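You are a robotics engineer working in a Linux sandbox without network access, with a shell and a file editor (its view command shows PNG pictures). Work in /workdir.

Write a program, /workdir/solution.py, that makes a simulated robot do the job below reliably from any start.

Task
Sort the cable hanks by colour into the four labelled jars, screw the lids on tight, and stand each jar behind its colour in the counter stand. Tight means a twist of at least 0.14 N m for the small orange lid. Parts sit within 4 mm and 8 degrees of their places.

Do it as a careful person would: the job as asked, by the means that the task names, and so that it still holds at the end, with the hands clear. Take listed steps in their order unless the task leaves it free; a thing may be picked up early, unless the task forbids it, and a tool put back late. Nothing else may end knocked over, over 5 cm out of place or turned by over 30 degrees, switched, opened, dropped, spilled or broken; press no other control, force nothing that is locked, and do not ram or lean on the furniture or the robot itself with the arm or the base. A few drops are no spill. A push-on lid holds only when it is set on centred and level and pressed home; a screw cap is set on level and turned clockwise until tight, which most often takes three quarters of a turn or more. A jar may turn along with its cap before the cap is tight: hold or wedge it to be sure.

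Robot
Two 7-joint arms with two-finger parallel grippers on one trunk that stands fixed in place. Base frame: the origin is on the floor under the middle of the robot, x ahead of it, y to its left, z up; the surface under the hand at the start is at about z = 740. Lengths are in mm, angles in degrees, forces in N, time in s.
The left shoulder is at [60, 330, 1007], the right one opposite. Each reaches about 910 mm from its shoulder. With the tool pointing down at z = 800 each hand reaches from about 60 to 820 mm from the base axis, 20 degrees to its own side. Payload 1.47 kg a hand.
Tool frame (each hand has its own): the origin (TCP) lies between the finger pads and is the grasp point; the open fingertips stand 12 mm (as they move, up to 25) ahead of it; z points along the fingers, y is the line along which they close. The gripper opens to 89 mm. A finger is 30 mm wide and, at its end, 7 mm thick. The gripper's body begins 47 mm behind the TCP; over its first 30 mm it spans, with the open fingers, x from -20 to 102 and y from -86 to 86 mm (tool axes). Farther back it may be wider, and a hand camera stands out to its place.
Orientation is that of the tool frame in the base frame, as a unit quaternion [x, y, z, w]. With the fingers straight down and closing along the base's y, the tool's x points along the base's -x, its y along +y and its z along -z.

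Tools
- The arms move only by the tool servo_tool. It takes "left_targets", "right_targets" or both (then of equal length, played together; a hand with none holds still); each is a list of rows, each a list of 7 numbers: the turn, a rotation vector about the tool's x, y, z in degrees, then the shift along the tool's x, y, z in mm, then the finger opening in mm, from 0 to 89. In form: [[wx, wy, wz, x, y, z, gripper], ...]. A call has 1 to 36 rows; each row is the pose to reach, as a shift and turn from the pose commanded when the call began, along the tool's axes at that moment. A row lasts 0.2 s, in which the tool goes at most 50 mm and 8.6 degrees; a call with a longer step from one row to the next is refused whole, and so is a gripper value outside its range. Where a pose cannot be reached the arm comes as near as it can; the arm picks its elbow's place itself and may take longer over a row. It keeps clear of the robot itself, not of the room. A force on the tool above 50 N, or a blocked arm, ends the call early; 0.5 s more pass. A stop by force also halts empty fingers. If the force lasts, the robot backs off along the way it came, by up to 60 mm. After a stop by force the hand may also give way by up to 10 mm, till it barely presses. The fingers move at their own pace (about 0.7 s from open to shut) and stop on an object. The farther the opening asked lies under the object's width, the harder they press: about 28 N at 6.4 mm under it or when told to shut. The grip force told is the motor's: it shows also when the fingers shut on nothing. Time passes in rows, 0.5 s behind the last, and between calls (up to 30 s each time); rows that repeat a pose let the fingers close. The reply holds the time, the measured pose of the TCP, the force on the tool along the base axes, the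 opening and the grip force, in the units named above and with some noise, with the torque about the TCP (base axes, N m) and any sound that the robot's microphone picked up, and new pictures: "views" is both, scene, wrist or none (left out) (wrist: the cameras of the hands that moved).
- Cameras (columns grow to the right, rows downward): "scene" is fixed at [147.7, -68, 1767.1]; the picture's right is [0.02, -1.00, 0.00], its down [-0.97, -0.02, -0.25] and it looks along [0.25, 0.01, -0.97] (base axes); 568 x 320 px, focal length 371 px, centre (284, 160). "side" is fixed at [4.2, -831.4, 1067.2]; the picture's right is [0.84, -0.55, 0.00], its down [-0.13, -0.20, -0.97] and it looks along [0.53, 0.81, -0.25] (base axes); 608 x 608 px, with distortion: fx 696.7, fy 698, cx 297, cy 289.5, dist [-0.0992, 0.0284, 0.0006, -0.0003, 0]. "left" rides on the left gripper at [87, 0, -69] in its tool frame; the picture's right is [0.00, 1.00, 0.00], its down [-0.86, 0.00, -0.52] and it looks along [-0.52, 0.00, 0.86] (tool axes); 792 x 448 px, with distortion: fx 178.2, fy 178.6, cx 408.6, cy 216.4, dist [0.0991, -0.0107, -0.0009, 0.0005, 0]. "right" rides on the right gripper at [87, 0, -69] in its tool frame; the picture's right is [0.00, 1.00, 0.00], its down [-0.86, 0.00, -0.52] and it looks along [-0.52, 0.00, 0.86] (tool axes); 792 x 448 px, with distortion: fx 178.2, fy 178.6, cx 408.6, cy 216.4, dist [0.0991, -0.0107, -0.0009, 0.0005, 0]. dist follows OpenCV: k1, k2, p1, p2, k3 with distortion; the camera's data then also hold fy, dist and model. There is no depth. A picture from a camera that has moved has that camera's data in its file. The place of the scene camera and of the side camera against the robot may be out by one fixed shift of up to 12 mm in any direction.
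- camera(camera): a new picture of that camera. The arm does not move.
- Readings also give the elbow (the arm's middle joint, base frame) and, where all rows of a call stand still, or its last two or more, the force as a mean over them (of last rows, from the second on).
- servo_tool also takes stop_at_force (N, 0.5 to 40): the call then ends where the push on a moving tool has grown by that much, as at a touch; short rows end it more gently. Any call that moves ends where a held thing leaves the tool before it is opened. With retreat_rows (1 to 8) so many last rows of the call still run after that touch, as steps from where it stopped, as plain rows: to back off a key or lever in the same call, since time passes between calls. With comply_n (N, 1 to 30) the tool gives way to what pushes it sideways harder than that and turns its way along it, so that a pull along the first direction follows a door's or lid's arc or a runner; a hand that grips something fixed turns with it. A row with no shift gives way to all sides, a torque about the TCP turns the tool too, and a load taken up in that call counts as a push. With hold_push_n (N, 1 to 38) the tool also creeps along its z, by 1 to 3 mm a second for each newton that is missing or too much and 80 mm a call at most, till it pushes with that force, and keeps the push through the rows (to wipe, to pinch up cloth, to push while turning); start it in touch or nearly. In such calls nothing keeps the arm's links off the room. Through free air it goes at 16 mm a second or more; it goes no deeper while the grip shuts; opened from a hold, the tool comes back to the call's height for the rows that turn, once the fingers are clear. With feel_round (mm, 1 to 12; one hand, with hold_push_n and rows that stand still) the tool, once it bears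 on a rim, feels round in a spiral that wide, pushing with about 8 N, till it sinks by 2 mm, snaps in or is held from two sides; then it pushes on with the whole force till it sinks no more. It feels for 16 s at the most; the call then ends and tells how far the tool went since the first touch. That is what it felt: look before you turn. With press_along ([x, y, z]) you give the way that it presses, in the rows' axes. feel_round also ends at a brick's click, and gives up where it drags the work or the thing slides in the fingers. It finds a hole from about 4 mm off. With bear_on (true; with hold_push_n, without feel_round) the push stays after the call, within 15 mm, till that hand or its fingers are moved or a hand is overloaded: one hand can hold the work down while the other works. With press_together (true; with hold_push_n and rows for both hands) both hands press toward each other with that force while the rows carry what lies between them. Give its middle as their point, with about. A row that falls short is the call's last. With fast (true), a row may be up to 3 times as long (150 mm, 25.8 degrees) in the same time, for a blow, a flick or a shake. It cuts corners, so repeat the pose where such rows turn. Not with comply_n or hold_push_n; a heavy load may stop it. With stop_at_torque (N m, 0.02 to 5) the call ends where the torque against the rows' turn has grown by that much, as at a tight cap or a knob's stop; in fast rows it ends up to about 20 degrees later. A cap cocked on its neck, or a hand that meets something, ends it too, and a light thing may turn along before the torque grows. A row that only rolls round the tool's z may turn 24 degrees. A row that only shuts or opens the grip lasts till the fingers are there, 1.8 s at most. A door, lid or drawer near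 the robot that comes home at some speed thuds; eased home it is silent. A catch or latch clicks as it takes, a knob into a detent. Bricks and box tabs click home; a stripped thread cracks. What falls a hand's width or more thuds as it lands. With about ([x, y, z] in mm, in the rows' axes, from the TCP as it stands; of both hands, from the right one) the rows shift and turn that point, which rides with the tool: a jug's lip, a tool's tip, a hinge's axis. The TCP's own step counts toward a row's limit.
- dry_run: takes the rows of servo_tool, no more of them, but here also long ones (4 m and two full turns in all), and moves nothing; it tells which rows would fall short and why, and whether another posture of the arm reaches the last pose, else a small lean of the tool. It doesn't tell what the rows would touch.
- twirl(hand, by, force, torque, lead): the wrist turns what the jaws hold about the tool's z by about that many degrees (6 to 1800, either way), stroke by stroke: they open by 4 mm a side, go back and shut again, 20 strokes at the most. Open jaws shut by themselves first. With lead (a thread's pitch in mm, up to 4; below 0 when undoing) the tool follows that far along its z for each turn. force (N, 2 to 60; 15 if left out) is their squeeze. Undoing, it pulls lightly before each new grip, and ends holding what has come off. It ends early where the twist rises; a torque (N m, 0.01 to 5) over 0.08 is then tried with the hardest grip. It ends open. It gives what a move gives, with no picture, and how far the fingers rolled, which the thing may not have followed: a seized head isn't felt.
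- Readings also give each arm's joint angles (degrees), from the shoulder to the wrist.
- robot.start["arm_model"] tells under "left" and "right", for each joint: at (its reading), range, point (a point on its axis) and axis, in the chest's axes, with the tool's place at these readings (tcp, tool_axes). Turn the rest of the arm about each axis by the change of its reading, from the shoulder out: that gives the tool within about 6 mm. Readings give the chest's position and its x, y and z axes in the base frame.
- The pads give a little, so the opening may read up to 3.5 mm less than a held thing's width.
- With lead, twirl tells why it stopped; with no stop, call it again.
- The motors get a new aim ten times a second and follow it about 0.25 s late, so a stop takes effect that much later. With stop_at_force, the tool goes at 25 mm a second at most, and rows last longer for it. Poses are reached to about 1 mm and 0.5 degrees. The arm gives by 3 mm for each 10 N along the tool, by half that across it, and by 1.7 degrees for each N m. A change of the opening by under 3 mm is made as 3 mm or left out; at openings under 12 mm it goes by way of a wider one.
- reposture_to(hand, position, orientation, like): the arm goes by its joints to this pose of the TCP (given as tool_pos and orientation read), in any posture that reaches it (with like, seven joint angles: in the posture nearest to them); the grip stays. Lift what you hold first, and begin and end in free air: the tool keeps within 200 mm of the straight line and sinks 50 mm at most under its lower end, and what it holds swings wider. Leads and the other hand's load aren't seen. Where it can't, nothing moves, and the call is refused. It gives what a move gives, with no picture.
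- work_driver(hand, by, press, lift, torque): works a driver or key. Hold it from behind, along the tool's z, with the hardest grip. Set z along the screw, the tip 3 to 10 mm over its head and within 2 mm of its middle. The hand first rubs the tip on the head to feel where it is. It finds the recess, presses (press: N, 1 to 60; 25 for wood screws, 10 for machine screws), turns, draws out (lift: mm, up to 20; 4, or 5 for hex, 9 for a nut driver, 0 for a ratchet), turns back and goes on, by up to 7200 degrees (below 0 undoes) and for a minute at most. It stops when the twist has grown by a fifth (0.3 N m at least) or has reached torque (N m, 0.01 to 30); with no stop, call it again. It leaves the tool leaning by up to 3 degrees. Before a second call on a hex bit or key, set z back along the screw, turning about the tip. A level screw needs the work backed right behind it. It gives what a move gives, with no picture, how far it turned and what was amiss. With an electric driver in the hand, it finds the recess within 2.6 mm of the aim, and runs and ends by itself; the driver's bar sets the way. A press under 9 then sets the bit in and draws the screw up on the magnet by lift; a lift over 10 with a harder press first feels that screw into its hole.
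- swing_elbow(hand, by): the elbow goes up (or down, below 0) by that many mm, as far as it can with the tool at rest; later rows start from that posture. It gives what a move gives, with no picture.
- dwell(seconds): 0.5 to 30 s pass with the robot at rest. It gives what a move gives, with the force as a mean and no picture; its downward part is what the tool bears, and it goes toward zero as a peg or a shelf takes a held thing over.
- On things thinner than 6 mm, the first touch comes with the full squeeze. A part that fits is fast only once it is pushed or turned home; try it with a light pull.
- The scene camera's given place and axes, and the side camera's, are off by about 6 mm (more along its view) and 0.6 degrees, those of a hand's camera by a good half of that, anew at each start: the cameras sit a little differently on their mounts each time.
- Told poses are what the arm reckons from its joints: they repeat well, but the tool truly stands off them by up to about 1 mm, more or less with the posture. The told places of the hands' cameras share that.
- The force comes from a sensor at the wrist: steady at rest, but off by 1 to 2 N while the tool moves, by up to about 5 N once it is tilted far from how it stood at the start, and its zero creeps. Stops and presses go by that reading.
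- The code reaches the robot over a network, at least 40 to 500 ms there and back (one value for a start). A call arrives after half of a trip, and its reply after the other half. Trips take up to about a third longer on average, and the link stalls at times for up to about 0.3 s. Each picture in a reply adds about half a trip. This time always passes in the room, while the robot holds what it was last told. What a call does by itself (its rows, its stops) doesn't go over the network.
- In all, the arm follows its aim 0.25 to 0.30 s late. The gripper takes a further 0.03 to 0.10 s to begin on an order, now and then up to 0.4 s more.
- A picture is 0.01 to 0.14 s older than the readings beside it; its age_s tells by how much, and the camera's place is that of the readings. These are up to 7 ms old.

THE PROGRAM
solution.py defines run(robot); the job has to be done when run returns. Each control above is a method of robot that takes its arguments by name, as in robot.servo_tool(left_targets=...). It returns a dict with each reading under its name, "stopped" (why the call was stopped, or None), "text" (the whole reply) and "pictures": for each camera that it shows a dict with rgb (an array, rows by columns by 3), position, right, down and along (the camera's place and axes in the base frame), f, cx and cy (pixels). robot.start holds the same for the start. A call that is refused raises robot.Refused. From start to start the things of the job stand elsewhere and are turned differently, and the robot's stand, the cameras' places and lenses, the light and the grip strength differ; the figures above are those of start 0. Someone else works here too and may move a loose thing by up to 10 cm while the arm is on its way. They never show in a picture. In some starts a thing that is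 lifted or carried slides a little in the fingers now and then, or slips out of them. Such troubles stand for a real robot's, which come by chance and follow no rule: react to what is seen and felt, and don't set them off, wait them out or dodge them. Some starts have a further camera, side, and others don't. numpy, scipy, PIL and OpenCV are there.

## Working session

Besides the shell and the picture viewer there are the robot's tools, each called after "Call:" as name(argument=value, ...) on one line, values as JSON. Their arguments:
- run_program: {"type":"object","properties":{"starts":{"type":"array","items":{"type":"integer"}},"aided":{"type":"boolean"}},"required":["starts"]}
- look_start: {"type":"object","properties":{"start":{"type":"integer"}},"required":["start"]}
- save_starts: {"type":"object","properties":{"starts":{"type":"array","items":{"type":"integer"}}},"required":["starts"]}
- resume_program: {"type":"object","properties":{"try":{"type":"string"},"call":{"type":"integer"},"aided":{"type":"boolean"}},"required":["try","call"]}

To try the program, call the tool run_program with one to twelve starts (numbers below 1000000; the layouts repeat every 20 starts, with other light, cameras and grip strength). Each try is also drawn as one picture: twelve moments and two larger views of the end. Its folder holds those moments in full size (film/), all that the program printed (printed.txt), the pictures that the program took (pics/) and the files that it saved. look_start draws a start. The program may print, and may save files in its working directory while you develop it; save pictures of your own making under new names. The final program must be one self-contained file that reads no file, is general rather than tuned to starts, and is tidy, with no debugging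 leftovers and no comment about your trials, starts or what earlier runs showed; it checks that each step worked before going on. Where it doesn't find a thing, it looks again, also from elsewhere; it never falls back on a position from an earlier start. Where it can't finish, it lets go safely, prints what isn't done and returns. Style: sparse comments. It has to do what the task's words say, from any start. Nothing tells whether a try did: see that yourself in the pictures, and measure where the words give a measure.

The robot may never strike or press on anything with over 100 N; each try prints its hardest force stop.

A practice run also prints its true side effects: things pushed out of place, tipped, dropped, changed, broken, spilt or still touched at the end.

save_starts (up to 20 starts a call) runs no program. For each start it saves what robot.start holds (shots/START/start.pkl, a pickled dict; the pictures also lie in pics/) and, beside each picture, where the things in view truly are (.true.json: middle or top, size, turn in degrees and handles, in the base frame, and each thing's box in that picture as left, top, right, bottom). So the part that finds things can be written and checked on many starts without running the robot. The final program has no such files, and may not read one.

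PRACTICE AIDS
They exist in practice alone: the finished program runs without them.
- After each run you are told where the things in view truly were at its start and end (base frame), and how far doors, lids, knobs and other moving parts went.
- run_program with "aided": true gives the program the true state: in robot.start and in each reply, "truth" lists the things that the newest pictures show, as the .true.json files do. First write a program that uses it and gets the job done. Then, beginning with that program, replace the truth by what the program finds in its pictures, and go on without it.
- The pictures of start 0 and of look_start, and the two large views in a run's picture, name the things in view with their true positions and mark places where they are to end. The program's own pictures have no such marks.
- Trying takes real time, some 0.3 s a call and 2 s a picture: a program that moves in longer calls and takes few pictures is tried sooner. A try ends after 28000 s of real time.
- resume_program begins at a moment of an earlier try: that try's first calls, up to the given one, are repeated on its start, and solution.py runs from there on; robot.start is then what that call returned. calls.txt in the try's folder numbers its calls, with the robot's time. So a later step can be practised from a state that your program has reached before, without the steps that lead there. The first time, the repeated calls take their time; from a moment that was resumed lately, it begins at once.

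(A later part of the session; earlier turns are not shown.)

```bash
cd /workdir; cat src/p3.py
```

```text
class Job:
    STATIONS = ((-110, 150), (-190, 290), (-50, 300), (-210, 60))
    HANK_GRIP_ALONG, HANK_GRIP_HEIGHT, HANK_HOVER = 44.0, 30.0, JAR_RIM + 130
    HOLD_HEIGHT, HOLD_TILT, HOLD_AHEAD = MAT + 67, 80.0, 6.0
    SCREW_HEIGHT, STROKE, THREAD_PITCH, TIGHT = JAR_RIM + 10, 90.0, 3.3, 0.21

    def __init__(self, robot):
        self.rig = Rig(robot)
        self.world, self.arms, self.eyes = self.rig.world, self.rig.arms, Eyes(self.rig)
        self.setbacks, self.surveyed, self.dice = 0, False, np.random.default_rng(0)

    def run(self):
        world, jars = self.world, self.world.jars.values()
        self.find_bench()
        if not self.persist(self.sort_hank, lambda: not world.hanks and min(j.hanks for j in jars) >= HANKS_PER_JAR):
            if world.hanks or len(world.standing()) < len(COLOURS):
                return
        if self.persist(self.cap_jar, lambda: all(jar.tight for jar in jars)):
            self.persist(self.stand_jar, lambda: all(jar.placed for jar in jars))

    def find_bench(self):
        robot = self.rig.robot
        pictures = robot.start['pictures'].values()
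        for arm in self.arms:
            arm.go(at_height(arm.pose, max(arm.pose[2], TRAVEL + 70)))
        for shift in (0, -70, 140, 70):
            if self.eyes.orient(pictures):
                break
            for arm in self.arms:
                arm.go(arm.pose + (shift, 0, 0, 0, 0))
            pictures = [robot.camera(camera=name)['pictures'][name] for name in ('left', 'right', 'scene')]
        else:
            self.world.stand = None
            raise Trouble('the stand was not found')
        for arm in self.arms:
            arm.unwind()

    def persist(self, step, finished):
        """Repeats a step until a fresh survey shows it finished, recovering from trouble on the way."""
        self.setbacks = 0
        for _ in range(40):
            try:
                if self.setbacks:
                    self.recover()
                elif not self.world.holes or finished() and not self.surveyed:
                    self.survey()
                if finished():
                    return True
                self.surveyed = False
                step()
                self.setbacks = 0
            except Trouble as trouble:
                print(f'Setback: {trouble}.')
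                self.setbacks += 1
                if self.setbacks > 6:
                    break
        return False

    def recover(self):
        self.withdraw()
        for arm in self.arms:
            if arm.load and (self.setbacks > 2 or isinstance(arm.load.thing, Jar)):
                self.put_back(arm)
        self.survey()

    def withdraw(self):
        """Takes both hands clear, the one that holds a jar from the side last."""
        for arm in sorted(self.arms, key=lambda a: a.pose[4]):
            if not arm.load and not arm.opening:
                arm.fingers(min(89, arm.read('gripper_width') + 14))
            arm.go(at_height(arm.pose, max(arm.pose[2], TRAVEL + 55 if arm.load else TRAVEL)))
            arm.rest()

    def put_back(self, arm):
        origin = arm.load.origin
        arm.go(*arm.routes([[at_height(origin, origin[2] + 25)]], TRAVEL + 55)[0])
        arm.go(origin, touch=3, step=5)
        self.let_go(arm, min(89, arm.read('gripper_width') + 16))
        arm.go(at_height(arm.pose, TRAVEL))
        arm.rest()

    def finish(self):
        if self.world.stand is None:
            return
        for _ in range(3):
            with suppress(Trouble):
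                self.withdraw()
                for arm in self.arms:
                    if arm.load:
                        self.put_back(arm)
                break

    def report(self):
        for jar in self.world.jars.values():
            if jar.hanks < HANKS_PER_JAR or any(hank.colour == jar.colour for hank in self.world.hanks):
                print(f'Not done: not all {jar.colour} hanks are known to be in their jar.')
            if not jar.tight:
                print(f'Not done: the lid of the {jar.colour} jar is not tight.')
            if not jar.placed:
                print(f'Not done: the {jar.colour} jar is not in the stand.')

    def survey(self):
        """Each hand turns on the spot over its half of the bench; after setbacks it also looks from elsewhere."""
        shots = []
        for arm in self.arms:
            shots += self.sweep(arm, self.STATIONS[0])
            if self.setbacks > 1:
                with suppress(OutOfReach):
                    shots += self.sweep(arm, self.STATIONS[1 + (self.setbacks - 2) % 3])
        self.eyes.take_stock(shots)
        if not self.world.holes:
            raise Trouble('the labels of the stand could not be read')
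        if len(self.world.standing()) < len(COLOURS):
            raise Trouble('a jar is missing')
        self.surveyed = True

    def sweep(self, arm, station):
        ahead, aside, swing = grid((0, 30, 60), (-40, 0, 40), (-135, 135, -105, 105, -60, 60)).T
        spots = self.world.at(np.c_[station[0] + ahead, arm.side * (station[1] + aside)])[:, None]
        goals = make_pose(spots, TRAVEL + 35, arm.radial(spots) + np.outer(swing, np.linspace(-1, 1, 4)))
        _, _, path = self.choose(goals, 89, [arm], cost=(ahead + abs(aside) - 2 * abs(swing) + 270) / 40)
        shots = []
        for leg in (path[:4], *path[4:, None]):
            arm.go(*leg)
            shots.append(self.eyes.shoot(arm))
        return shots

    def variety(self, count):
        """Random costs that make a retry differ from the attempt before it."""
        return self.dice.uniform(0, 0.5 * max(self.setbacks - 1, 0), count)

    def choose(self, goals, opening, arms=None, cost=0.0, **options):
        """The arm, the index and the path that best reach one of several lists of goals."""
        place, cost = goals[0, :, :2], cost + self.variety(len(goals))
        for arm in arms or sorted((a for a in self.arms if not a.load), key=lambda a: length(place - a.shoulder).max()):
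            arm.other.rest()
            score, index, path = arm.plan(goals, opening, cost=cost, **options)
            if score < -2.5 and not arm.resting():
                arm.rest()
                score, index, path = arm.plan(goals, opening, cost=cost, **options)
            if np.isfinite(score):
                return arm, index, path
        raise OutOfReach(f'no arm has a clear way to {place[-1].round()}')

    def grasp(self, arm, pose, widths, thing):
        arm.go(at_height(pose, pose[2] + 32))
        if arm.go(pose, touch=6, step=5) and arm.pose[2] > pose[2] + 4:
            raise Trouble(f'the {arm.name} hand met something on its way down')
        if not widths[0] < arm.fingers(0) < widths[1]:
            raise Trouble(f'the {arm.name} hand did not close on what it reached for')
        arm.load = Load(thing, pose.copy())

    def let_go(self, arm, opening):
        arm.load = None
        arm.fingers(opening)

    def sort_hank(self):
        world, loaded = self.world, [arm for arm in self.arms if arm.load]
        if not loaded and not world.hanks:
            raise Trouble('a hank is missing')
        busy = max(self.arms, key=lambda arm: length(arm.pose - arm.rest_pose()))
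        if loaded:
            hank = loaded[0].load.thing
        else:
            order = [(busy.side * v < 0, -u) for u, v in (world.offset(hank.centre) for hank in world.hanks)]
            hank = world.hanks[sorted(range(len(order)), key=order.__getitem__)[self.setbacks // 2 % len(order)]]
        try:
            self.put_hank(loaded[0] if loaded else self.take_hank(hank))
        except OutOfReach:
            self.make_room(world.jars[hank.colour].xy if any(arm.load for arm in self.arms) else hank.centre[:2])

    def hank_grasp(self, hank, heading, tilt):
        """The fingers take the hank near its end and lean over it, so that it can be swung to hang straight down."""
        heading = heading + wrap(2 * (hank.heading - heading)) / 2
        xy = hank.centre[:2] + self.HANK_GRIP_ALONG * unit(heading)
        floor = max(self.world.floor(spot) for spot in np.reshape(xy, (-1, 2)))
        return make_pose(xy, max(floor + self.HANK_GRIP_HEIGHT, hank.centre[2] + 15), heading, tilt)

    def take_hank(self, hank):
        turn, tilt = grid((0, 180), (-35, -25, -15)).T
        goals = self.hank_grasp(hank, hank.heading + turn, tilt)[:, None]
        arm, _, path = self.choose(goals, 48, but=hank.centre, cost=(tilt + 35) / 20)
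        arm.go(*path[:-1], at_height(path[-1], JAR_RIM + 60), opening=48)
        self.eyes.see_hank(arm, hank)
        self.grasp(arm, self.hank_grasp(hank, *path[-1, 3:]), (10, 36), hank)
        self.world.hanks.remove(hank)
        arm.go(at_height(arm.pose, TRAVEL))
        return arm

    def put_hank(self, arm):
        hank, origin = arm.load.thing, arm.load.origin
        jar = self.world.jars[hank.colour]
        headings, tilts = grid(np.arange(-180, 180, 12), (15, 35)).T

        def entry(heading, z, aside=(0, 0)):
            offset = (hank.centre[2] - origin[2] + aside[0]) * unit(heading) + aside[1] * unit(heading + 90)
            return make_pose(jar.xy + offset, z, heading, origin[4] + 90)

        low = JAR_RIM + 32
        goals = [looking_down(jar.xy, headings, tilts), entry(headings, self.HANK_HOVER), entry(headings, low)]
        _, _, path = self.choose(np.stack(goals, 1), 48, [arm], tilts / 40, but=jar.xy, height=TRAVEL + 15)
        arm.go(*path[:4])
        self.eyes.see_jar(arm, jar)
        heading = path[-1, 3]
        for aside in ((0, 0), (9, 0), (-9, 0), (0, 7), (0, -7), (18, 0), (-18, 0)):
            arm.go(entry(heading, self.HANK_HOVER, aside))
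            if not arm.go(entry(heading, low, aside), touch=2.5, step=5) or arm.pose[2] < low + 8:
                break
            arm.go(at_height(arm.pose, self.HANK_HOVER))
        else:
            raise Trouble(f'the hank does not go into the {jar.colour} jar')
        self.let_go(arm, 48)
        jar.hanks += 1
        arm.go(at_height(arm.pose, TRAVEL))

    def cap_jar(self):
        for arm in self.arms:
            arm.rest()
        loaded = [arm for arm in self.arms if arm.load]
        turners = loaded or [arm for arm in self.arms if self.world.lids and np.isfinite(self.best_lid(arm)[0])]
        pairs = [(jar, arm.other) for jar in self.world.standing() for arm in self.arms
                 if not jar.tight and (arm in turners if jar.lid is None else not loaded)]
        if not pairs:
            if not self.world.lids:
                raise Trouble('a lid is missing')
            return self.make_room(self.world.lids[0][:2])
        jar, holder, heading = self.prepare_hold(pairs)
        arm = holder.other
        if jar.lid is None and not arm.load:
            self.take_lid(arm)
        arm.rest()
        self.hold_jar(holder, jar, heading)
        self.screw(arm, jar, self.seat_lid(arm, jar, heading + self.STROKE / 2))
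        arm.fingers(76)
        arm.rest()
        holder.fingers(80)
        holder.go(*self.hold_goals(jar.xy, holder.pose[3])[1::-1])

    def prepare_hold(self, pairs):
        """Chooses a jar, the hand that holds it and its heading. A jar that stands awkwardly is shifted first."""
        options = [self.best_hold(jar, holder, jar.xy[None]) for jar, holder in pairs]
        if max(option[0] for option in options) < -3.2:
            options += [self.best_hold(jar, holder, self.free_spots(jar)) for jar, holder in pairs]
        for score, jar, holder, spot, heading in sorted(options, key=lambda option: -option[0]):
            if np.isfinite(score):
                with suppress(OutOfReach):
                    if length(spot - jar.xy) > 1:
                        self.shift_jar(jar, spot)
                    return jar, holder, heading
        raise OutOfReach('no jar can be held for its lid')

    def hold_goals(self, spot, heading):
        place = spot - self.HOLD_AHEAD * unit(heading)
        return np.stack([looking_down(spot, heading, 15), make_pose(place, TRAVEL, heading, self.HOLD_TILT),
                         make_pose(place, self.HOLD_HEIGHT, heading, self.HOLD_TILT)], -2)

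    def best_hold(self, jar, holder, spots):
        """How this hand best holds the jar at one of the spots while the other one turns its lid."""
        turner = holder.other
        index, swing = grid(range(len(spots)), np.r_[-100:-29:12, 30:101:12]).T
        spots = spots[index.astype(int)]
        heading, way = holder.radial(spots) + swing, length(spots - jar.xy)
        scores, links = holder.rate(holder.routes(self.hold_goals(spots, heading)), 80, jar.xy)
        scores -= way / 200 + 1.0 * (way > 1) + self.variety(len(way))
        fit = np.flatnonzero(np.isfinite(scores))
        if len(fit):
            first, last = heading[fit] + self.STROKE / 2, heading[fit] - self.STROKE / 2
            goals = [looking_down(spots[fit], first, 0), make_pose(spots[fit], JAR_RIM + 70, first),
                     make_pose(spots[fit], self.SCREW_HEIGHT, first), make_pose(spots[fit], self.SCREW_HEIGHT, last)]
            scores[fit] += turner.rate(turner.routes(np.stack(goals, 1), TRAVEL + 20), 70, jar.xy, links[fit])[0]
        best = np.argmax(scores)
        return scores[best], jar, holder, spots[best], heading[best]

    def lid_grasp(self, top, heading):
        return make_pose(top[:2], max(top[2] + 7, self.world.floor(top) + 22), heading)

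    def best_lid(self, arm):
        headings = np.arange(-180.0, 180, 20)
        plans = [(*arm.plan(self.lid_grasp(lid, headings)[:, None], 78, but=lid,
                            cost=length(lid[:2] - arm.shoulder) / 100 + self.variety(len(headings))), lid)
                 for lid in self.world.lids]
        return max(plans, key=lambda plan: plan[0])

    def take_lid(self, arm):
        arm.other.rest()
        score, _, path, lid = self.best_lid(arm)
        if not np.isfinite(score):
            raise OutOfReach(f'the {arm.name} arm reaches no lid')
        arm.go(*path[:-1], at_height(path[-1], lid[2] + 110), opening=78)
        top, _ = self.eyes.see_lid(arm, lid)
        self.grasp(arm, self.lid_grasp(lifted(top[:2], lid[2]), path[-1, 3]), (54, 62), 'lid')
        self.world.lids = [other for other in self.world.lids if other is not lid]
        arm.go(at_height(arm.pose, TRAVEL))

    def hold_jar(self, holder, jar, heading):
        _, _, path = self.choose(self.hold_goals(jar.xy, heading)[None], 80, [holder], but=jar.xy)
        holder.go(*path[:4], opening=80)
        self.eyes.see_jar(holder, jar)
        _, above, pose = self.hold_goals(jar.xy, path[-1, 3])
        holder.go(above, at_height(pose, JAR_RIM + 30))
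        holder.go(pose, step=15)
        if not 48 < holder.fingers(0) < 58:
            raise Trouble(f'the fingers did not close on the {jar.colour} jar')

    def seat_lid(self, arm, jar, heading):
        """Gets the lid to sit level on the jar's thread. Gives the pose from which to turn it."""
        path = arm.routes([[looking_down(jar.xy, heading, 0)]], TRAVEL + 20)[0]
        heading = path[-1, 3]
        arm.go(*path)
        self.eyes.see_jar(arm, jar)
        for _ in range(3):
            if arm.load:
                pose = self.level_load(arm, make_pose(jar.xy, JAR_RIM + 60, heading), LID_HEIGHT)
                pose[2] += JAR_RIM
                self.insert(arm, pose, JAR_RIM, 8, 1.2)
                self.let_go(arm, 72)
                jar.lid, jar.turned = lifted(jar.xy, JAR_RIM + 8), 0.0
            else:
                arm.go(make_pose(jar.xy, JAR_RIM + 70, heading), make_pose(jar.xy, JAR_RIM + 35, heading), opening=72)
            top, axis = self.eyes.see_lid(arm, lifted(jar.xy, jar.lid[2]))
            if jar.turned > 90 or top[2] < JAR_RIM + 11 and length(axis[:2]) < 0.08:
                return make_pose(top[:2], self.SCREW_HEIGHT, heading)
            self.grasp(arm, self.lid_grasp(top, heading), (54, 62), 'lid')
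        raise Trouble(f'the lid does not sit level on the {jar.colour} jar')

    def level_load(self, arm, pose, height):
        """Measures how the load with a lid on top sits in the fingers.

        Gives the pose that holds it upright over the place of the given pose, with its bottom at a height of zero.
        """
        aim, pose = pose[:2].copy(), pose.copy()
        for _ in range(3):
            arm.go(pose)
            top, axis = self.eyes.see_lid(arm, arm.pose[:3] + (0, 0, 6 if height > LID_HEIGHT else -6))
            lean = np.degrees(axis[:2] @ unit(pose[3]))
            if abs(lean) < 2.5:
                break
            pose[4] += lean
        pose[:3] = arm.pose[:3] + lifted(aim, height) - top
        return pose

    def insert(self, arm, pose, edge, depth, stride):
        """Lowers the load into place from the pose in which it would rest on an edge.

        Where it catches, the torque tells on which side, and the next try is a stride toward that side.
        """
        pose, above, sunk, last = pose.copy(), pose[2] + 4, pose[2] - 0.7 * depth, np.zeros(2)
        for _ in range(12):
            arm.settle(at_height(pose, above), step=20)
            idle = arm.feel()
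            arm.go(at_height(pose, pose[2] - depth - 6), touch=3, step=3)
            if arm.pose[2] > sunk:
                force, torque = arm.feel(hold_push_n=5, press_along=(-arm.rotation[2]).tolist()) - idle
            if arm.pose[2] <= sunk:
                arm.go(at_height(arm.pose, pose[2] - depth - 6), touch=3, step=3)
                return
            side = unit(bearing((edge - arm.pose[2]) * force[:2] + 1000 * np.array([-torque[1], torque[0]])))
            if side @ last < -0.3:
                stride *= 0.7
            pose[:2], last = pose[:2] + stride * side, side
            arm.go(at_height(arm.pose, above))
        raise Trouble(f'what the {arm.name} hand holds does not go into its place')

    def screw(self, arm, jar, start):
        torque = 0.0
        while torque < self.TIGHT:
            if jar.turned > 900:
                raise Trouble(f'the lid of the {jar.colour} jar does not tighten')
            arm.fingers(69)
            arm.servo([[0, 0, part * (arm.pose[3] - start[3]) / 4, 0, 0, 0, 69] for part in range(1, 5)])
            arm.go(start)
            idle = arm.feel()
            if not 54 < arm.fingers(0) < 62:
                raise Trouble(f'the fingers did not close on the lid of the {jar.colour} jar')
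            start[:2] += self.off_centre(arm, arm.feel() - idle)
            if torque < 0.08:
                load = self.twist(arm, self.STROKE, 0.8, stop_at_torque=0.1) - idle
                start[:2] += self.off_centre(arm, load)
                torque = load[1, 2]
            else:
                torque = 0.08
            while 0.08 <= torque < self.TIGHT and start[3] - arm.pose[3] < self.STROKE + 5:
                torque = (self.twist(arm, 3, 0) - idle)[1, 2]
            jar.turned += start[3] - arm.pose[3]
        if jar.turned < 180:
            self.twist(arm, arm.pose[3] - start[3], 0)
            jar.turned = 0.0
            raise Trouble(f'the lid of the {jar.colour} jar binds too early')
        jar.tight, jar.lid = True, lifted(jar.xy, CAPPED_TOP)

    @staticmethod
    def off_centre(arm, load):
        """The shift that eases the pull of the held lid along the fingers' closing line."""
        closing = arm.rotation[:2, 1]
        return closing * np.clip(load[0, :2] @ closing / 4, -1.5, 1.5)

    def twist(self, arm, angle, push, **options):
        """Turns the lid clockwise, following its thread. Gives the force and torque after it."""
        angles = np.linspace(0, angle, int(abs(angle) / 9.5) + 2)[1:]
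        arm.servo([[0, 0, a, 0, 0, push + self.THREAD_PITCH * a / 360, 0] for a in angles], **options)
        return arm.feel()

    def free_spots(self, jar):
        spots = self.world.at(grid(np.arange(-225, -79, 20), np.arange(-250, 251, 25)))
        room = self.world.clearance(lifted(spots, MAT), self.world.posts(jar.xy) + (0, 0, 20, 0))
        return np.vstack([jar.xy, spots[room > JAR_RADIUS + 14]])

    def make_room(self, place):
        """Shifts the jar nearest to a place that no hand gets at, to an open spot toward the middle."""
        world = self.world
        jar = min((jar for jar in world.standing() if not jar.placed), key=lambda j: length(j.xy - place))
        spots = self.free_spots(jar)
        spots = spots[length(spots - place) > length(jar.xy - place) + 50]
        room = np.minimum(world.clearance(lifted(spots, MAT), world.posts(jar.xy)), 80)
        costs = 0.2 * np.abs(world.offset(spots)[:, 1]) + 0.1 * length(spots - jar.xy) - room
        for spot in spots[np.argsort(costs)][:12:2]:
            with suppress(OutOfReach):
                return self.shift_jar(jar, spot)
        raise OutOfReach(f'the {jar.colour} jar cannot be moved out of the way')

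    def lane(self, jar, target, lift):
        """A waypoint and a lift that take a jar to the target clear of the other things."""
        world = self.world
        vias = np.vstack([(jar.xy + target) / 2, world.at(grid(np.arange(-250, 1, 15), np.arange(-300, 301, 15)))])
        part = np.linspace(0, 1, 25)[:, None, None]
        track = np.concatenate([jar.xy + part * (vias - jar.xy), target + part * (vias - target)])
        posts = world.posts(jar.xy)
        for height in (lift, max(lift, STAND_TOP - MAT + 10)):
            tall = posts[posts[:, 3] > MAT + height - 3]
            room = (length(track[:, :, None] - tall[:, :2]) - tall[:, 2]).min(2) - LID_RADIUS
            if height < STAND_TOP - MAT:
                room = np.minimum(room, world.clearance(lifted(track, MAT), []) - LID_RADIUS)
            need = min(14, room[[0, 25]].min() - 1)
            cost = np.where(room.min(0) > need, length(vias - jar.xy) + length(vias - target), np.inf)
            if np.isfinite(cost.min()):
                return vias[np.argmin(cost)], height
        return vias[0], PLACED_TOP - MAT + 12

    def fetch_jar(self, jar, target, lift):
        """Takes a jar from above and carries it low to the target. Gives the arm."""
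        grip = JAR_RIM - 18 if jar.lid is None else max(jar.lid[2] - 6, JAR_RIM - 3)
        via, height = self.lane(jar, target, lift)
        first, turn, tilt = grid(np.arange(-180, 180, 20), (-60, -30, 0, 30, 60), (0, 15, 30)).T
        stops = [(jar.xy, JAR_RIM + 70 - grip, 0), (jar.xy, 0, 0), (jar.xy, height, 0), (via, height, 0.5),
                 (target, height, 1), (target, lift, 1), (target, 0, 1)]
        goals = [make_pose(xy, grip + up, first + part * turn, tilt) for xy, up, part in stops]
        goals = np.stack([looking_down(jar.xy, first, tilt), *goals], 1)
        arm, _, path = self.choose(goals, 72, but=jar.xy, cost=tilt / 40)
        arm.go(*path[:4], opening=76)
        self.eyes.see_jar(arm, jar)
        path[4:7, :2] = jar.xy
        arm.go(path[4])
        self.grasp(arm, path[5], (48, 62), jar)
        arm.go(*path[6:-1], step=25)
        return arm

    def shift_jar(self, jar, spot):
        arm = self.fetch_jar(jar, spot, 6)
        arm.go(at_height(arm.pose, arm.load.origin[2] - 3), touch=3, step=3)
        jar.xy = arm.pose[:2]
        self.let_go(arm, 76)
        arm.go(at_height(arm.pose, JAR_RIM + 50), step=30)
        arm.rest()

    def stand_jar(self):
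        world = self.world
        waiting = sorted((jar for jar in world.standing() if not jar.placed),
                         key=lambda jar: length(world.offset(jar.xy) - world.holes[jar.colour]))
        jar = waiting[self.setbacks // 2 % len(waiting)]
        hole = world.at(world.holes[jar.colour])
        try:
            arm = self.fetch_jar(jar, hole, STAND_TOP - MAT + 10)
        except OutOfReach:
            return self.make_room(jar.xy)
        pose = self.level_load(arm, make_pose(hole, *arm.pose[2:]), CAPPED_TOP - MAT)
        pose[2] += STAND_TOP
        self.insert(arm, pose, STAND_TOP, STAND_TOP - STAND_FLOOR, -2.0)
        self.let_go(arm, 72)
        jar.xy, jar.lid, jar.placed = hole, lifted(hole, PLACED_TOP), True
        arm.go(at_height(arm.pose, TRAVEL), step=30)


def run(robot):
    job = Job(robot)
    try:
        job.run()
    except Trouble as trouble:
        print(f'Stopped: {trouble}.')
    job.finish()
    job.report()
```

```bash
cd /workdir; cat src/p2.py
```

```text
RING = lifted(unit(np.arange(0.0, 360, 5)), 0)


class View:
    """A picture with its camera, and the maps that the searches use. The mat's grey is scaled to 60."""

    def __init__(self, picture, mount=np.zeros(6), grey=60.0):
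        self.picture = picture
        self.remount(mount)
        self.rgb = (picture['rgb'] * (60 / grey)).astype(np.float32)
        red, green, blue = cv2.split(self.rgb)
        self.red, self.seen = red, np.ones_like(red)
        self.glow = red - 1.1 * np.maximum(green, blue) - np.maximum(blue - green, 0)
        self.orange = np.clip(10 * self.glow / (red + 30) - 1, 0, 1)

    @cached_property
    def tints(self):
        """For each pixel, which of the four colours it shows."""
        red, green, blue = cv2.split(np.log(cv2.GaussianBlur(self.rgb, (0, 0), 0.7) + 1))
        chroma = np.dstack([red - green, blue - green])
        bright, vivid = np.maximum.reduce([red, green, blue]), length(chroma) > 0.09
        hues = [vivid & (bright > np.log(85)) & (np.abs(wrap(bearing(chroma) - hue)) < 33) for hue in (25, 197, 113)]
        return np.dstack([~vivid & (bright > np.log(110)), *hues]).astype(np.float32)

    def remount(self, mount):
        """Corrects the camera's told place by a shift and a turn along its own axes."""
        axes = np.array([self.picture[key] for key in ('right', 'down', 'along')], float)
        self.position = self.picture['position'] + mount[:3] @ axes
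        self.axes = Rotation.from_rotvec(mount[3:], degrees=True).as_matrix() @ axes

    def project(self, points):
        lens = self.picture
        x, y, z = np.moveaxis((points - self.position) @ self.axes.T, -1, 0)
        x, y = x / np.maximum(z, 1), y / np.maximum(z, 1)
        k1, k2, p1, p2, k3 = lens.get('dist', np.zeros(5))
        r = np.minimum(x * x + y * y, 6)
        radial = 1 + r * (k1 + r * (k2 + r * k3))
        x, y = x * radial + p2 * r + 2 * x * (p1 * y + p2 * x), y * radial + p1 * r + 2 * y * (p1 * y + p2 * x)
        pixels = np.stack([lens['cx'] + lens['f'] * x, lens['cy'] + lens.get('fy', lens['f']) * y], -1)
        return np.where(z[..., None] > 1, np.clip(pixels, -5000, 5000), -5000)

    def sample(self, image, points, outside=0.0):
        pixels = self.project(points).astype(np.float32).reshape(-1, points.shape[-2], 2)
        values = cv2.remap(image, pixels, None, cv2.INTER_LINEAR, borderValue=outside)
        return values.reshape(points.shape[:-1] + image.shape[2:])

    def hide(self, points):
        """Marks what lies behind a convex thing as unseen."""
        points = points[(points - self.position) @ self.axes[2] > 10]
        if len(points):
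            cv2.fillConvexPoly(self.seen, cv2.convexHull(self.project(points).astype(np.int32)), 0)

    def pixel_size(self, point):
        return length(point - self.position) / self.picture['f']


def field(low, high, step):
    return np.stack(np.meshgrid(*map(np.arange, low, high, (step, step)), indexing='ij'), -1).astype(float)


def square(centre, reach, step):
    return field(centre[:2] - reach, centre[:2] + reach + step / 2, step)


def fuse(views, name, points):
    """One of the views' maps at the points, with more weight on the nearer views."""
    weights = [view.sample(view.seen, points) * (300 / length(points - view.position)) ** 3 for view in views]
    total = sum(weight.T * view.sample(getattr(view, name), points).T for view, weight in zip(views, weights))
    return (total / np.maximum(sum(weights), 0.2).T).T


def match(image, inside, outside):
    return cv2.filter2D(image, -1, inside / inside.sum() - outside / outside.sum(), borderType=cv2.BORDER_CONSTANT)


def peaks(score, cells, least, spacing):
    """Indices of the score's peaks, best first."""
    score, found = score.copy(), []
    while score.max() > least:
        found.append(np.unravel_index(score.argmax(), score.shape))
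        score[length(cells - cells[found[-1]]) < spacing] = least
    return found


def fit_circle(view, image, centre, radius, depth=0.0, spread=(0.01, 0.01), reach=9.0):
    """Fits the outline of a short cylinder, bright in the image, whose top lies near the centre.

    Its height and tilt may differ by the spread. Gives its top, its axis and the share of the outline that fits.
    """
    centre, frame, total = np.array(centre, float), np.eye(3), np.zeros(6)
    stiffness = 1 / np.array([50, 50, spread[0], spread[1], spread[1], 0.15]) ** 2
    pixel = view.pixel_size(centre)
    for reach in (reach, 4, 2.5):
        axis, normals = frame[2], RING @ frame
        edge = radius * normals - depth * np.outer(normals @ (view.position - centre) > radius, axis)
        steps = np.arange(-reach - 2 * pixel, reach + 2 * pixel, pixel / 6)
        profiles = view.sample(image, centre + edge[:, None] + steps[:, None] * normals[:, None], np.nan)
        fall = np.nan_to_num(-6 * gaussian_filter1d(profiles, 3, order=1))[:, 12:-12]
        offsets, sharp = steps[12 + fall.argmax(1)], fall.max(1) > 8
        rays = centre + edge - view.position
        across = normals - np.outer((normals * rays).sum(1) / (rays @ axis), axis)
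        rows = np.c_[across, np.radians(np.cross(edge, across))[:, :2], np.ones(len(edge))]
        noise, change = 0.4 * pixel * length(across), np.zeros(6)
        for slack in (8, 4, 2, 1.4, 1, 1):
            weights = sharp / (1 + ((offsets - rows @ change) / noise / slack) ** 2) ** 2 / noise ** 2 / 8
            change = np.linalg.solve(rows.T * weights @ rows + np.diag(stiffness),
                                     rows.T * weights @ offsets - stiffness * total)
        total[:5] += change[:5]
        centre += change[:3]
        frame = Rotation.from_rotvec([*change[3:5], 0], degrees=True).apply(frame)
    return centre, frame[2], np.mean(sharp & (np.abs(offsets - rows @ change) < 1.5 * noise))


def fit_lid(view, top, **options):
    return fit_circle(view, view.glow, top, LID_RADIUS, LID_HEIGHT, **options)


def fit_hole(view, top, **options):
    return fit_circle(view, -view.red, top, HOLE_RADIUS, **options)


def find_stand(views):
    """The stand's rough middle and angle, and how well it matches."""
    cells = field((250, -500), (950, 500), 4)
    orange, options = fuse(views, 'orange', lifted(cells, STAND_TOP)), []
    for angle in np.arange(-30.0, 31, 3):
        local = turned(square(np.zeros(2), 180, 4), -angle)
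        beside, hole = (np.abs(local) - STAND_HALF).max(-1), length(local[..., None, :] - HOLES).min(-1)
        score = match(orange, (beside < 0) & (hole > HOLE_RADIUS), (hole < 18) | (np.abs(beside - 15) < 9))
        options.append((cells[np.unravel_index(score.argmax(), score.shape)], angle, score.max()))
    return max(options, key=lambda option: option[2])


def find_lids(views, cells, height):
    """Tops of the lids at about this height."""
    orange, distance = fuse(views, 'orange', lifted(cells, height)), length(square(np.zeros(2), 44, 2))
    disc, halo = distance < 25, np.abs(distance - 39) < 5
    score = match(orange, disc, halo) * (cv2.filter2D(orange, -1, disc / disc.sum()) > 0.75)
    lids = []
    for index in peaks(score, cells, 0.2, 45):
        fits = [fit_lid(view, lifted(cells[index], height), spread=(6, 3)) for view in views]
        tops = [top for top, _, share in fits if share > 0.45 and abs(top[2] - height) < 16]
        if len(tops) > 1:
            lids.append(np.median(tops, 0))
    return lids


def rim_score(view, cells):
    """How clearly a jar's rim and thread show as bright rings over each cell, and how much of them is seen."""
    light, size = np.log(cv2.GaussianBlur(view.rgb.mean(2), (0, 0), 0.6) + 10), cells.shape[:2]
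    light[view.seen < 1] = np.nan
    score, count = np.zeros(size), np.zeros(size)
    for radius, height in ((24.9, JAR_RIM - 1), (26.3, JAR_RIM - 7.5)):
        flat = np.pad(view.sample(light, lifted(cells, height), np.nan), 30, constant_values=np.nan)
        for way in unit(np.arange(0, 360, 7.5)):
            shifts = np.round(30 + np.outer(radius + np.array([-2.2, 0, 2.2]), way)).astype(int)
            inner, ring, outer = (flat[i:i + size[0], j:j + size[1]] for i, j in shifts)
            ridge = np.clip(np.minimum(ring - outer, ring - inner + 0.03) / 0.08, -0.3, 1)
            score += np.nan_to_num(ridge) / 96
            count += np.isfinite(ridge) / 96
    return cv2.GaussianBlur(score, (0, 0), 0.7), count


def find_rims(views, cells, least):
    """Middles of the open jars, best first. The cells are a millimetre apart."""
    total, weights = np.zeros(cells.shape[:2]), np.zeros(cells.shape[:2])
    for view in views:
        slope = length(cells - view.position[:2]) / (view.position[2] - JAR_RIM)
        near = np.ix_((slope < 1.3).any(1), (slope < 1.3).any(0))
        if near[0].size and near[1].size:
            score, count = rim_score(view, cells[near])
            weight = np.exp(-slope[near] ** 2) * count ** 2
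            total[near] += weight * score
            weights[near] += weight
    score, rims = total / np.maximum(weights, 0.5), []
    for index in peaks(score, cells, least, 50):
        weight = np.maximum(score - 0.7 * score[index], 0) * (length(cells - cells[index]) < 4)
        rims.append(np.tensordot(weight, cells, 2) / weight.sum())
    return rims


def band_votes(view, xy, others):
    """How much of each colour the near side of a jar's label shows."""
    toward = view.position[:2] - xy
    around = xy + JAR_RADIUS * unit(bearing(toward) + np.arange(-60, 61, 4))
    points = lifted(around, MAT + np.arange(38.0, 62, 2)[:, None])
    rays = view.position - points
    clear = view.sample(view.seen, points)
    for other in others:
        part = np.clip(((other - points[..., :2]) * rays[..., :2]).sum(-1) / length(rays[..., :2]) ** 2,
                       0, (CAPPED_TOP - points[..., 2]) / rays[..., 2])
        clear *= length(points[..., :2] + part[..., None] * rays[..., :2] - other) > LID_RADIUS
    facing = np.clip((length(toward) - 45) / 60, 0, 1) * (250 / length(rays[0, 0])) ** 2
    return facing * (view.sample(view.tints, points) * clear[..., None]).mean((0, 1))


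def assign(votes):
    """Gives each row of votes a colour of its own."""
    votes = np.reshape(votes, (-1, len(COLOURS)))
    rows, columns = linear_sum_assignment(votes / (votes.sum(1, keepdims=True) + 0.05), maximize=True)
    return {COLOURS[column]: row for row, column in zip(rows, columns)}


def find_hanks(views, cells, height):
    """Hanks that lie on the cells, which are 2 mm apart."""
    tints, angles = fuse(views, 'tints', lifted(cells, height + 2)), np.arange(0.0, 180, 10)
    scores = []
    for angle in angles:
        along, across = np.moveaxis(np.abs(turned(square(np.zeros(2), 58, 2), -angle)), -1, 0)
        scores.append(match(tints, (along < 52) & (across < 9), (along < 48) & (np.abs(across - 23) < 5)))
    scores, hanks = np.stack(scores, -1), []
    for colour, score in zip(COLOURS, np.moveaxis(scores, 2, 0)):
        for index in peaks(score.max(-1), cells, 0.25, 12):
            hank = Hank(colour, lifted(cells[index], height), angles[score[index].argmax()])
            if fit_hank(views, hank) and not any(
                    np.all(np.abs(turned((hank.centre - other.centre)[:2], -other.heading)) < (45, 12))
                    for other in hanks):
                hanks.append(hank)
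    return hanks


def fit_hank(views, hank):
    """Moves a hank's centre to its orange tie and refines its heading. False if no tie is seen."""
    rows, values = [(0, 0, 0.1)], [0]
    for view in views:
        local = field((-28, -16), (29, 17), 1)
        points = lifted(hank.centre[:2] + turned(local, hank.heading), hank.centre[2] + 5)
        tie = cv2.GaussianBlur(view.sample(np.maximum(view.glow, 0), points), (0, 0), 1.5)
        peak = np.unravel_index(tie.argmax(), tie.shape)
        weight = np.maximum(tie - tie[peak] / 2, 0) * (length(local - local[peak]) < 14)
        size, pixel = (weight > 0).sum(), view.pixel_size(hank.centre)
        if tie[peak] > 15 and size < 260 and pixel < 3 and view.sample(view.seen, points)[peak] > 0.9:
            spot = np.tensordot(weight, points, 2) / weight.sum()
            slope = (spot - view.position)[:2] / (view.position - spot)[2]
            rows += list(np.c_[np.eye(2), slope] / pixel)
            values += list((spot - hank.centre)[:2] / pixel)
    if len(rows) == 1:
        return False
    hank.centre = hank.centre + least_squares(lambda x: rows @ x - values, np.zeros(3), loss='soft_l1').x
    local = field((-56, -18), (57, 19), 1)
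    points = lifted(hank.centre[:2] + turned(local, hank.heading), hank.centre[2] + 2)
    weight = fuse(views, 'tints', points)[..., COLOURS.index(hank.colour)]
    along, across = np.moveaxis(local, -1, 0)
    hank.heading += np.degrees((weight * along * across).sum() / ((weight * along ** 2).sum() + 1))
    return min(weight[:50].mean(), weight[-50:].mean()) > 0.1 and TABLE - 5 < hank.centre[2] < STAND_TOP + 15


class Eyes:
    """Keeps the world up to date from the hands' cameras."""

    def __init__(self, rig):
        self.rig, self.world = rig, rig.world
        self.mounts = {arm: np.zeros(6) for arm in rig.arms}
        self.greys = dict.fromkeys(rig.arms, 60.0)

    def shoot(self, arm):
        """A picture, with the points of the hand that block it."""
        outline = hand_outline(max(arm.read('gripper_width'), 40))
        outline = np.vstack([outline[(outline[:, 0] < 20) & (outline[:, 2] > -75)] + (4, 0, 2),
                             grid((33,), (-60, 60), (-55,)), grid((32,), (-32, 32), (25,))[:2 * bool(arm.load)]])
        picture = self.rig.robot.camera(camera=arm.name)['pictures'][arm.name]
        return arm, picture, arm.read('tool_pos') + outline @ arm.rotation.T

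    def develop(self, arm, picture, hand):
        view = View(picture, self.mounts[arm], self.greys[arm])
        view.hide(hand)
        return view

    def look(self, arm):
        return self.develop(*self.shoot(arm))

    def orient(self, pictures):
        self.world.stand, self.world.angle, score = find_stand([View(picture) for picture in pictures])
        return score > 0.35

    def calibrate(self, shots):
        """Finds each camera's colour cast and true mount, from the mat, the holes and the lids."""
        world = self.world
        views = [self.develop(*shot) for shot in shots]
        world.stand, world.angle, _ = find_stand(views)
        mat = lifted(world.at(grid(np.arange(-240, -50, 8), np.arange(-260, 261, 8))), MAT)
        owners = [self.rig.arms.index(shot[0]) for shot in shots]
        for index, arm in enumerate(self.rig.arms):
            greys = [view.sample(view.rgb, mat)[view.sample(view.seen, mat) > 0.9]
                     for view, owner in zip(views, owners) if owner == index]
            self.greys[arm] = self.greys[arm] / 60 * np.median(np.vstack(greys), 0)
        lids = np.reshape(self.loose_lids(views), (-1, 3))[:, :2]
        state = np.r_[np.zeros(16), world.stand, world.angle, lids.ravel()]
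        spread = np.r_[(4, 4, 6, 0.35, 0.35, 0.35) * 2, np.ones(4)]

        def marks(x):
            return np.vstack([lifted(x[16:18] + turned(HOLES, x[18]), STAND_TOP),
                              lifted(x[19:].reshape(-1, 2), MAT + LID_HEIGHT)])

        def errors(x, sights):
            misses = [x[:16] / spread, (x[16:] - state[16:]) / 50]
            for view, owner, good, pixels in sights:
                view.remount(x[6 * owner:6 * owner + 6])
                points = marks(x) + lifted(x[12 + 2 * owner:14 + 2 * owner], 0)
                misses.append((view.project(points) - pixels)[good].ravel() / 0.3)
            return np.concatenate(misses)

        for reach in (13, 6):
            sights = []
            for view, owner in zip(views, owners):
                view.remount(state[6 * owner:6 * owner + 6])
                tops, _, shares = zip(*[(fit_hole if index < len(HOLES) else fit_lid)(view, mark, reach=reach)
                                        for index, mark in enumerate(marks(state))])
                sights.append((view, owner, np.array(shares) > 0.7, view.project(np.array(tops))))
            state = least_squares(errors, state, loss='soft_l1', f_scale=2, args=(sights,)).x
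        self.mounts = dict(zip(self.rig.arms, state[:12].reshape(2, 6)))
        world.stand, world.angle = state[16:18], state[18]

    def bench(self, step):
        corners = self.world.at(grid(*BENCH_SPAN.T))
        return field(corners.min(0), corners.max(0), step)

    def loose_lids(self, views):
        return [lid for lid in find_lids(views, self.bench(2), MAT + LID_HEIGHT)
                if np.any(np.abs(self.world.offset(lid)) > STAND_HALF)]

    def read_stand(self, views):
        """Finds the hole behind each colour's label."""
        world, votes = self.world, []
        for hole in HOLES:
            face = world.at(hole + grid((-STAND_HALF[0],), np.arange(-26, 27, 2)))
            face = lifted(face, STAND_TOP - np.arange(5.0, 17, 2)[:, None])
            votes.append(fuse([v for v in views if world.offset(v.position)[0] < -110], 'tints', face).mean((0, 1)))
        if np.max(votes, 1).min() > 0.08:
            world.holes = {colour: HOLES[index] for colour, index in assign(votes).items()}

    def take_stock(self, shots):
        """Finds all things anew."""
        world = self.world
        if not world.holes:
            self.calibrate(shots)
        views = [self.develop(*shot) for shot in shots]
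        if not world.holes:
            self.read_stand(views)
        shifts = [top[:2] - hole for hole in world.at(HOLES) for view in views
                  for top, _, share in [fit_hole(view, lifted(hole, STAND_TOP))] if share > 0.75]
        if len(shifts) > 2:
            world.stand = world.stand + np.median(shifts, 0)
        spots = [(lid[:2], lid) for lid in find_lids(views, self.bench(2), CAPPED_TOP + 5)]
        spots += [(rim, None) for rim in find_rims(views, self.bench(1), 0.14)
                  if all(length(rim - xy) > 50 for xy, _ in spots)]
        spots = spots[:len(COLOURS)]
        votes = [sum(band_votes(view, xy, [other for other, _ in spots if other is not xy]) for view in views)
                 + [jar.xy is not None and length(jar.xy - xy) < 12 for jar in world.jars.values()]
                 for xy, _ in spots]
        names = assign(votes)
        for colour, jar in world.jars.items():
            jar.xy, jar.lid = spots[names[colour]] if colour in names else (None, None)
            jar.placed = (jar.lid is not None and colour in world.holes and abs(jar.lid[2] - PLACED_TOP) < 6
                          and length(world.offset(jar.lid) - world.holes[colour]) < 6)
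        for view in views:
            self.hide_jars(view)
        world.lids = self.loose_lids(views)
        world.hanks = find_hanks(views, self.bench(2), MAT + 11)

    def hide_jars(self, view):
        for jar in self.world.standing():
            view.hide(np.vstack([lifted(jar.xy, z) + LID_RADIUS * RING for z in (MAT, CAPPED_TOP)]))

    def see_hank(self, arm, hank):
        """Checks that a hank still lies where it did, and refines its place."""
        view = self.look(arm)
        self.hide_jars(view)
        for found in find_hanks([view], square(hank.centre, 80, 2), hank.centre[2]):
            turn = wrap(2 * (found.heading - hank.heading)) / 2
            if found.colour == hank.colour and length(found.centre - hank.centre) < 9 and abs(turn) < 10:
                hank.centre, hank.heading = found.centre, hank.heading + turn
                return
        raise Trouble(f'the {hank.colour} hank has moved')

    def see_lid(self, arm, top):
        """The top and the axis of the lid that is expected here."""
        top, axis, share = fit_lid(self.look(arm), top, spread=(5, 5), reach=12)
        if share < 0.4:
            raise Trouble('the lid is not where it was')
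        return top, axis

    def see_jar(self, arm, jar):
        """Checks that a jar still stands where it did, and refines its place."""
        view = self.look(arm)
        if jar.lid is None:
            found = find_rims([view], square(jar.xy, 50, 1), 0.15)
        else:
            found = [top[:2] for top, _, share in [fit_lid(view, lifted(jar.xy, jar.lid[2]))] if share > 0.4]
        if not found or length(found[0] - jar.xy) > 12:
            raise Trouble(f'the {jar.colour} jar has moved')
        jar.xy = found[0]
```

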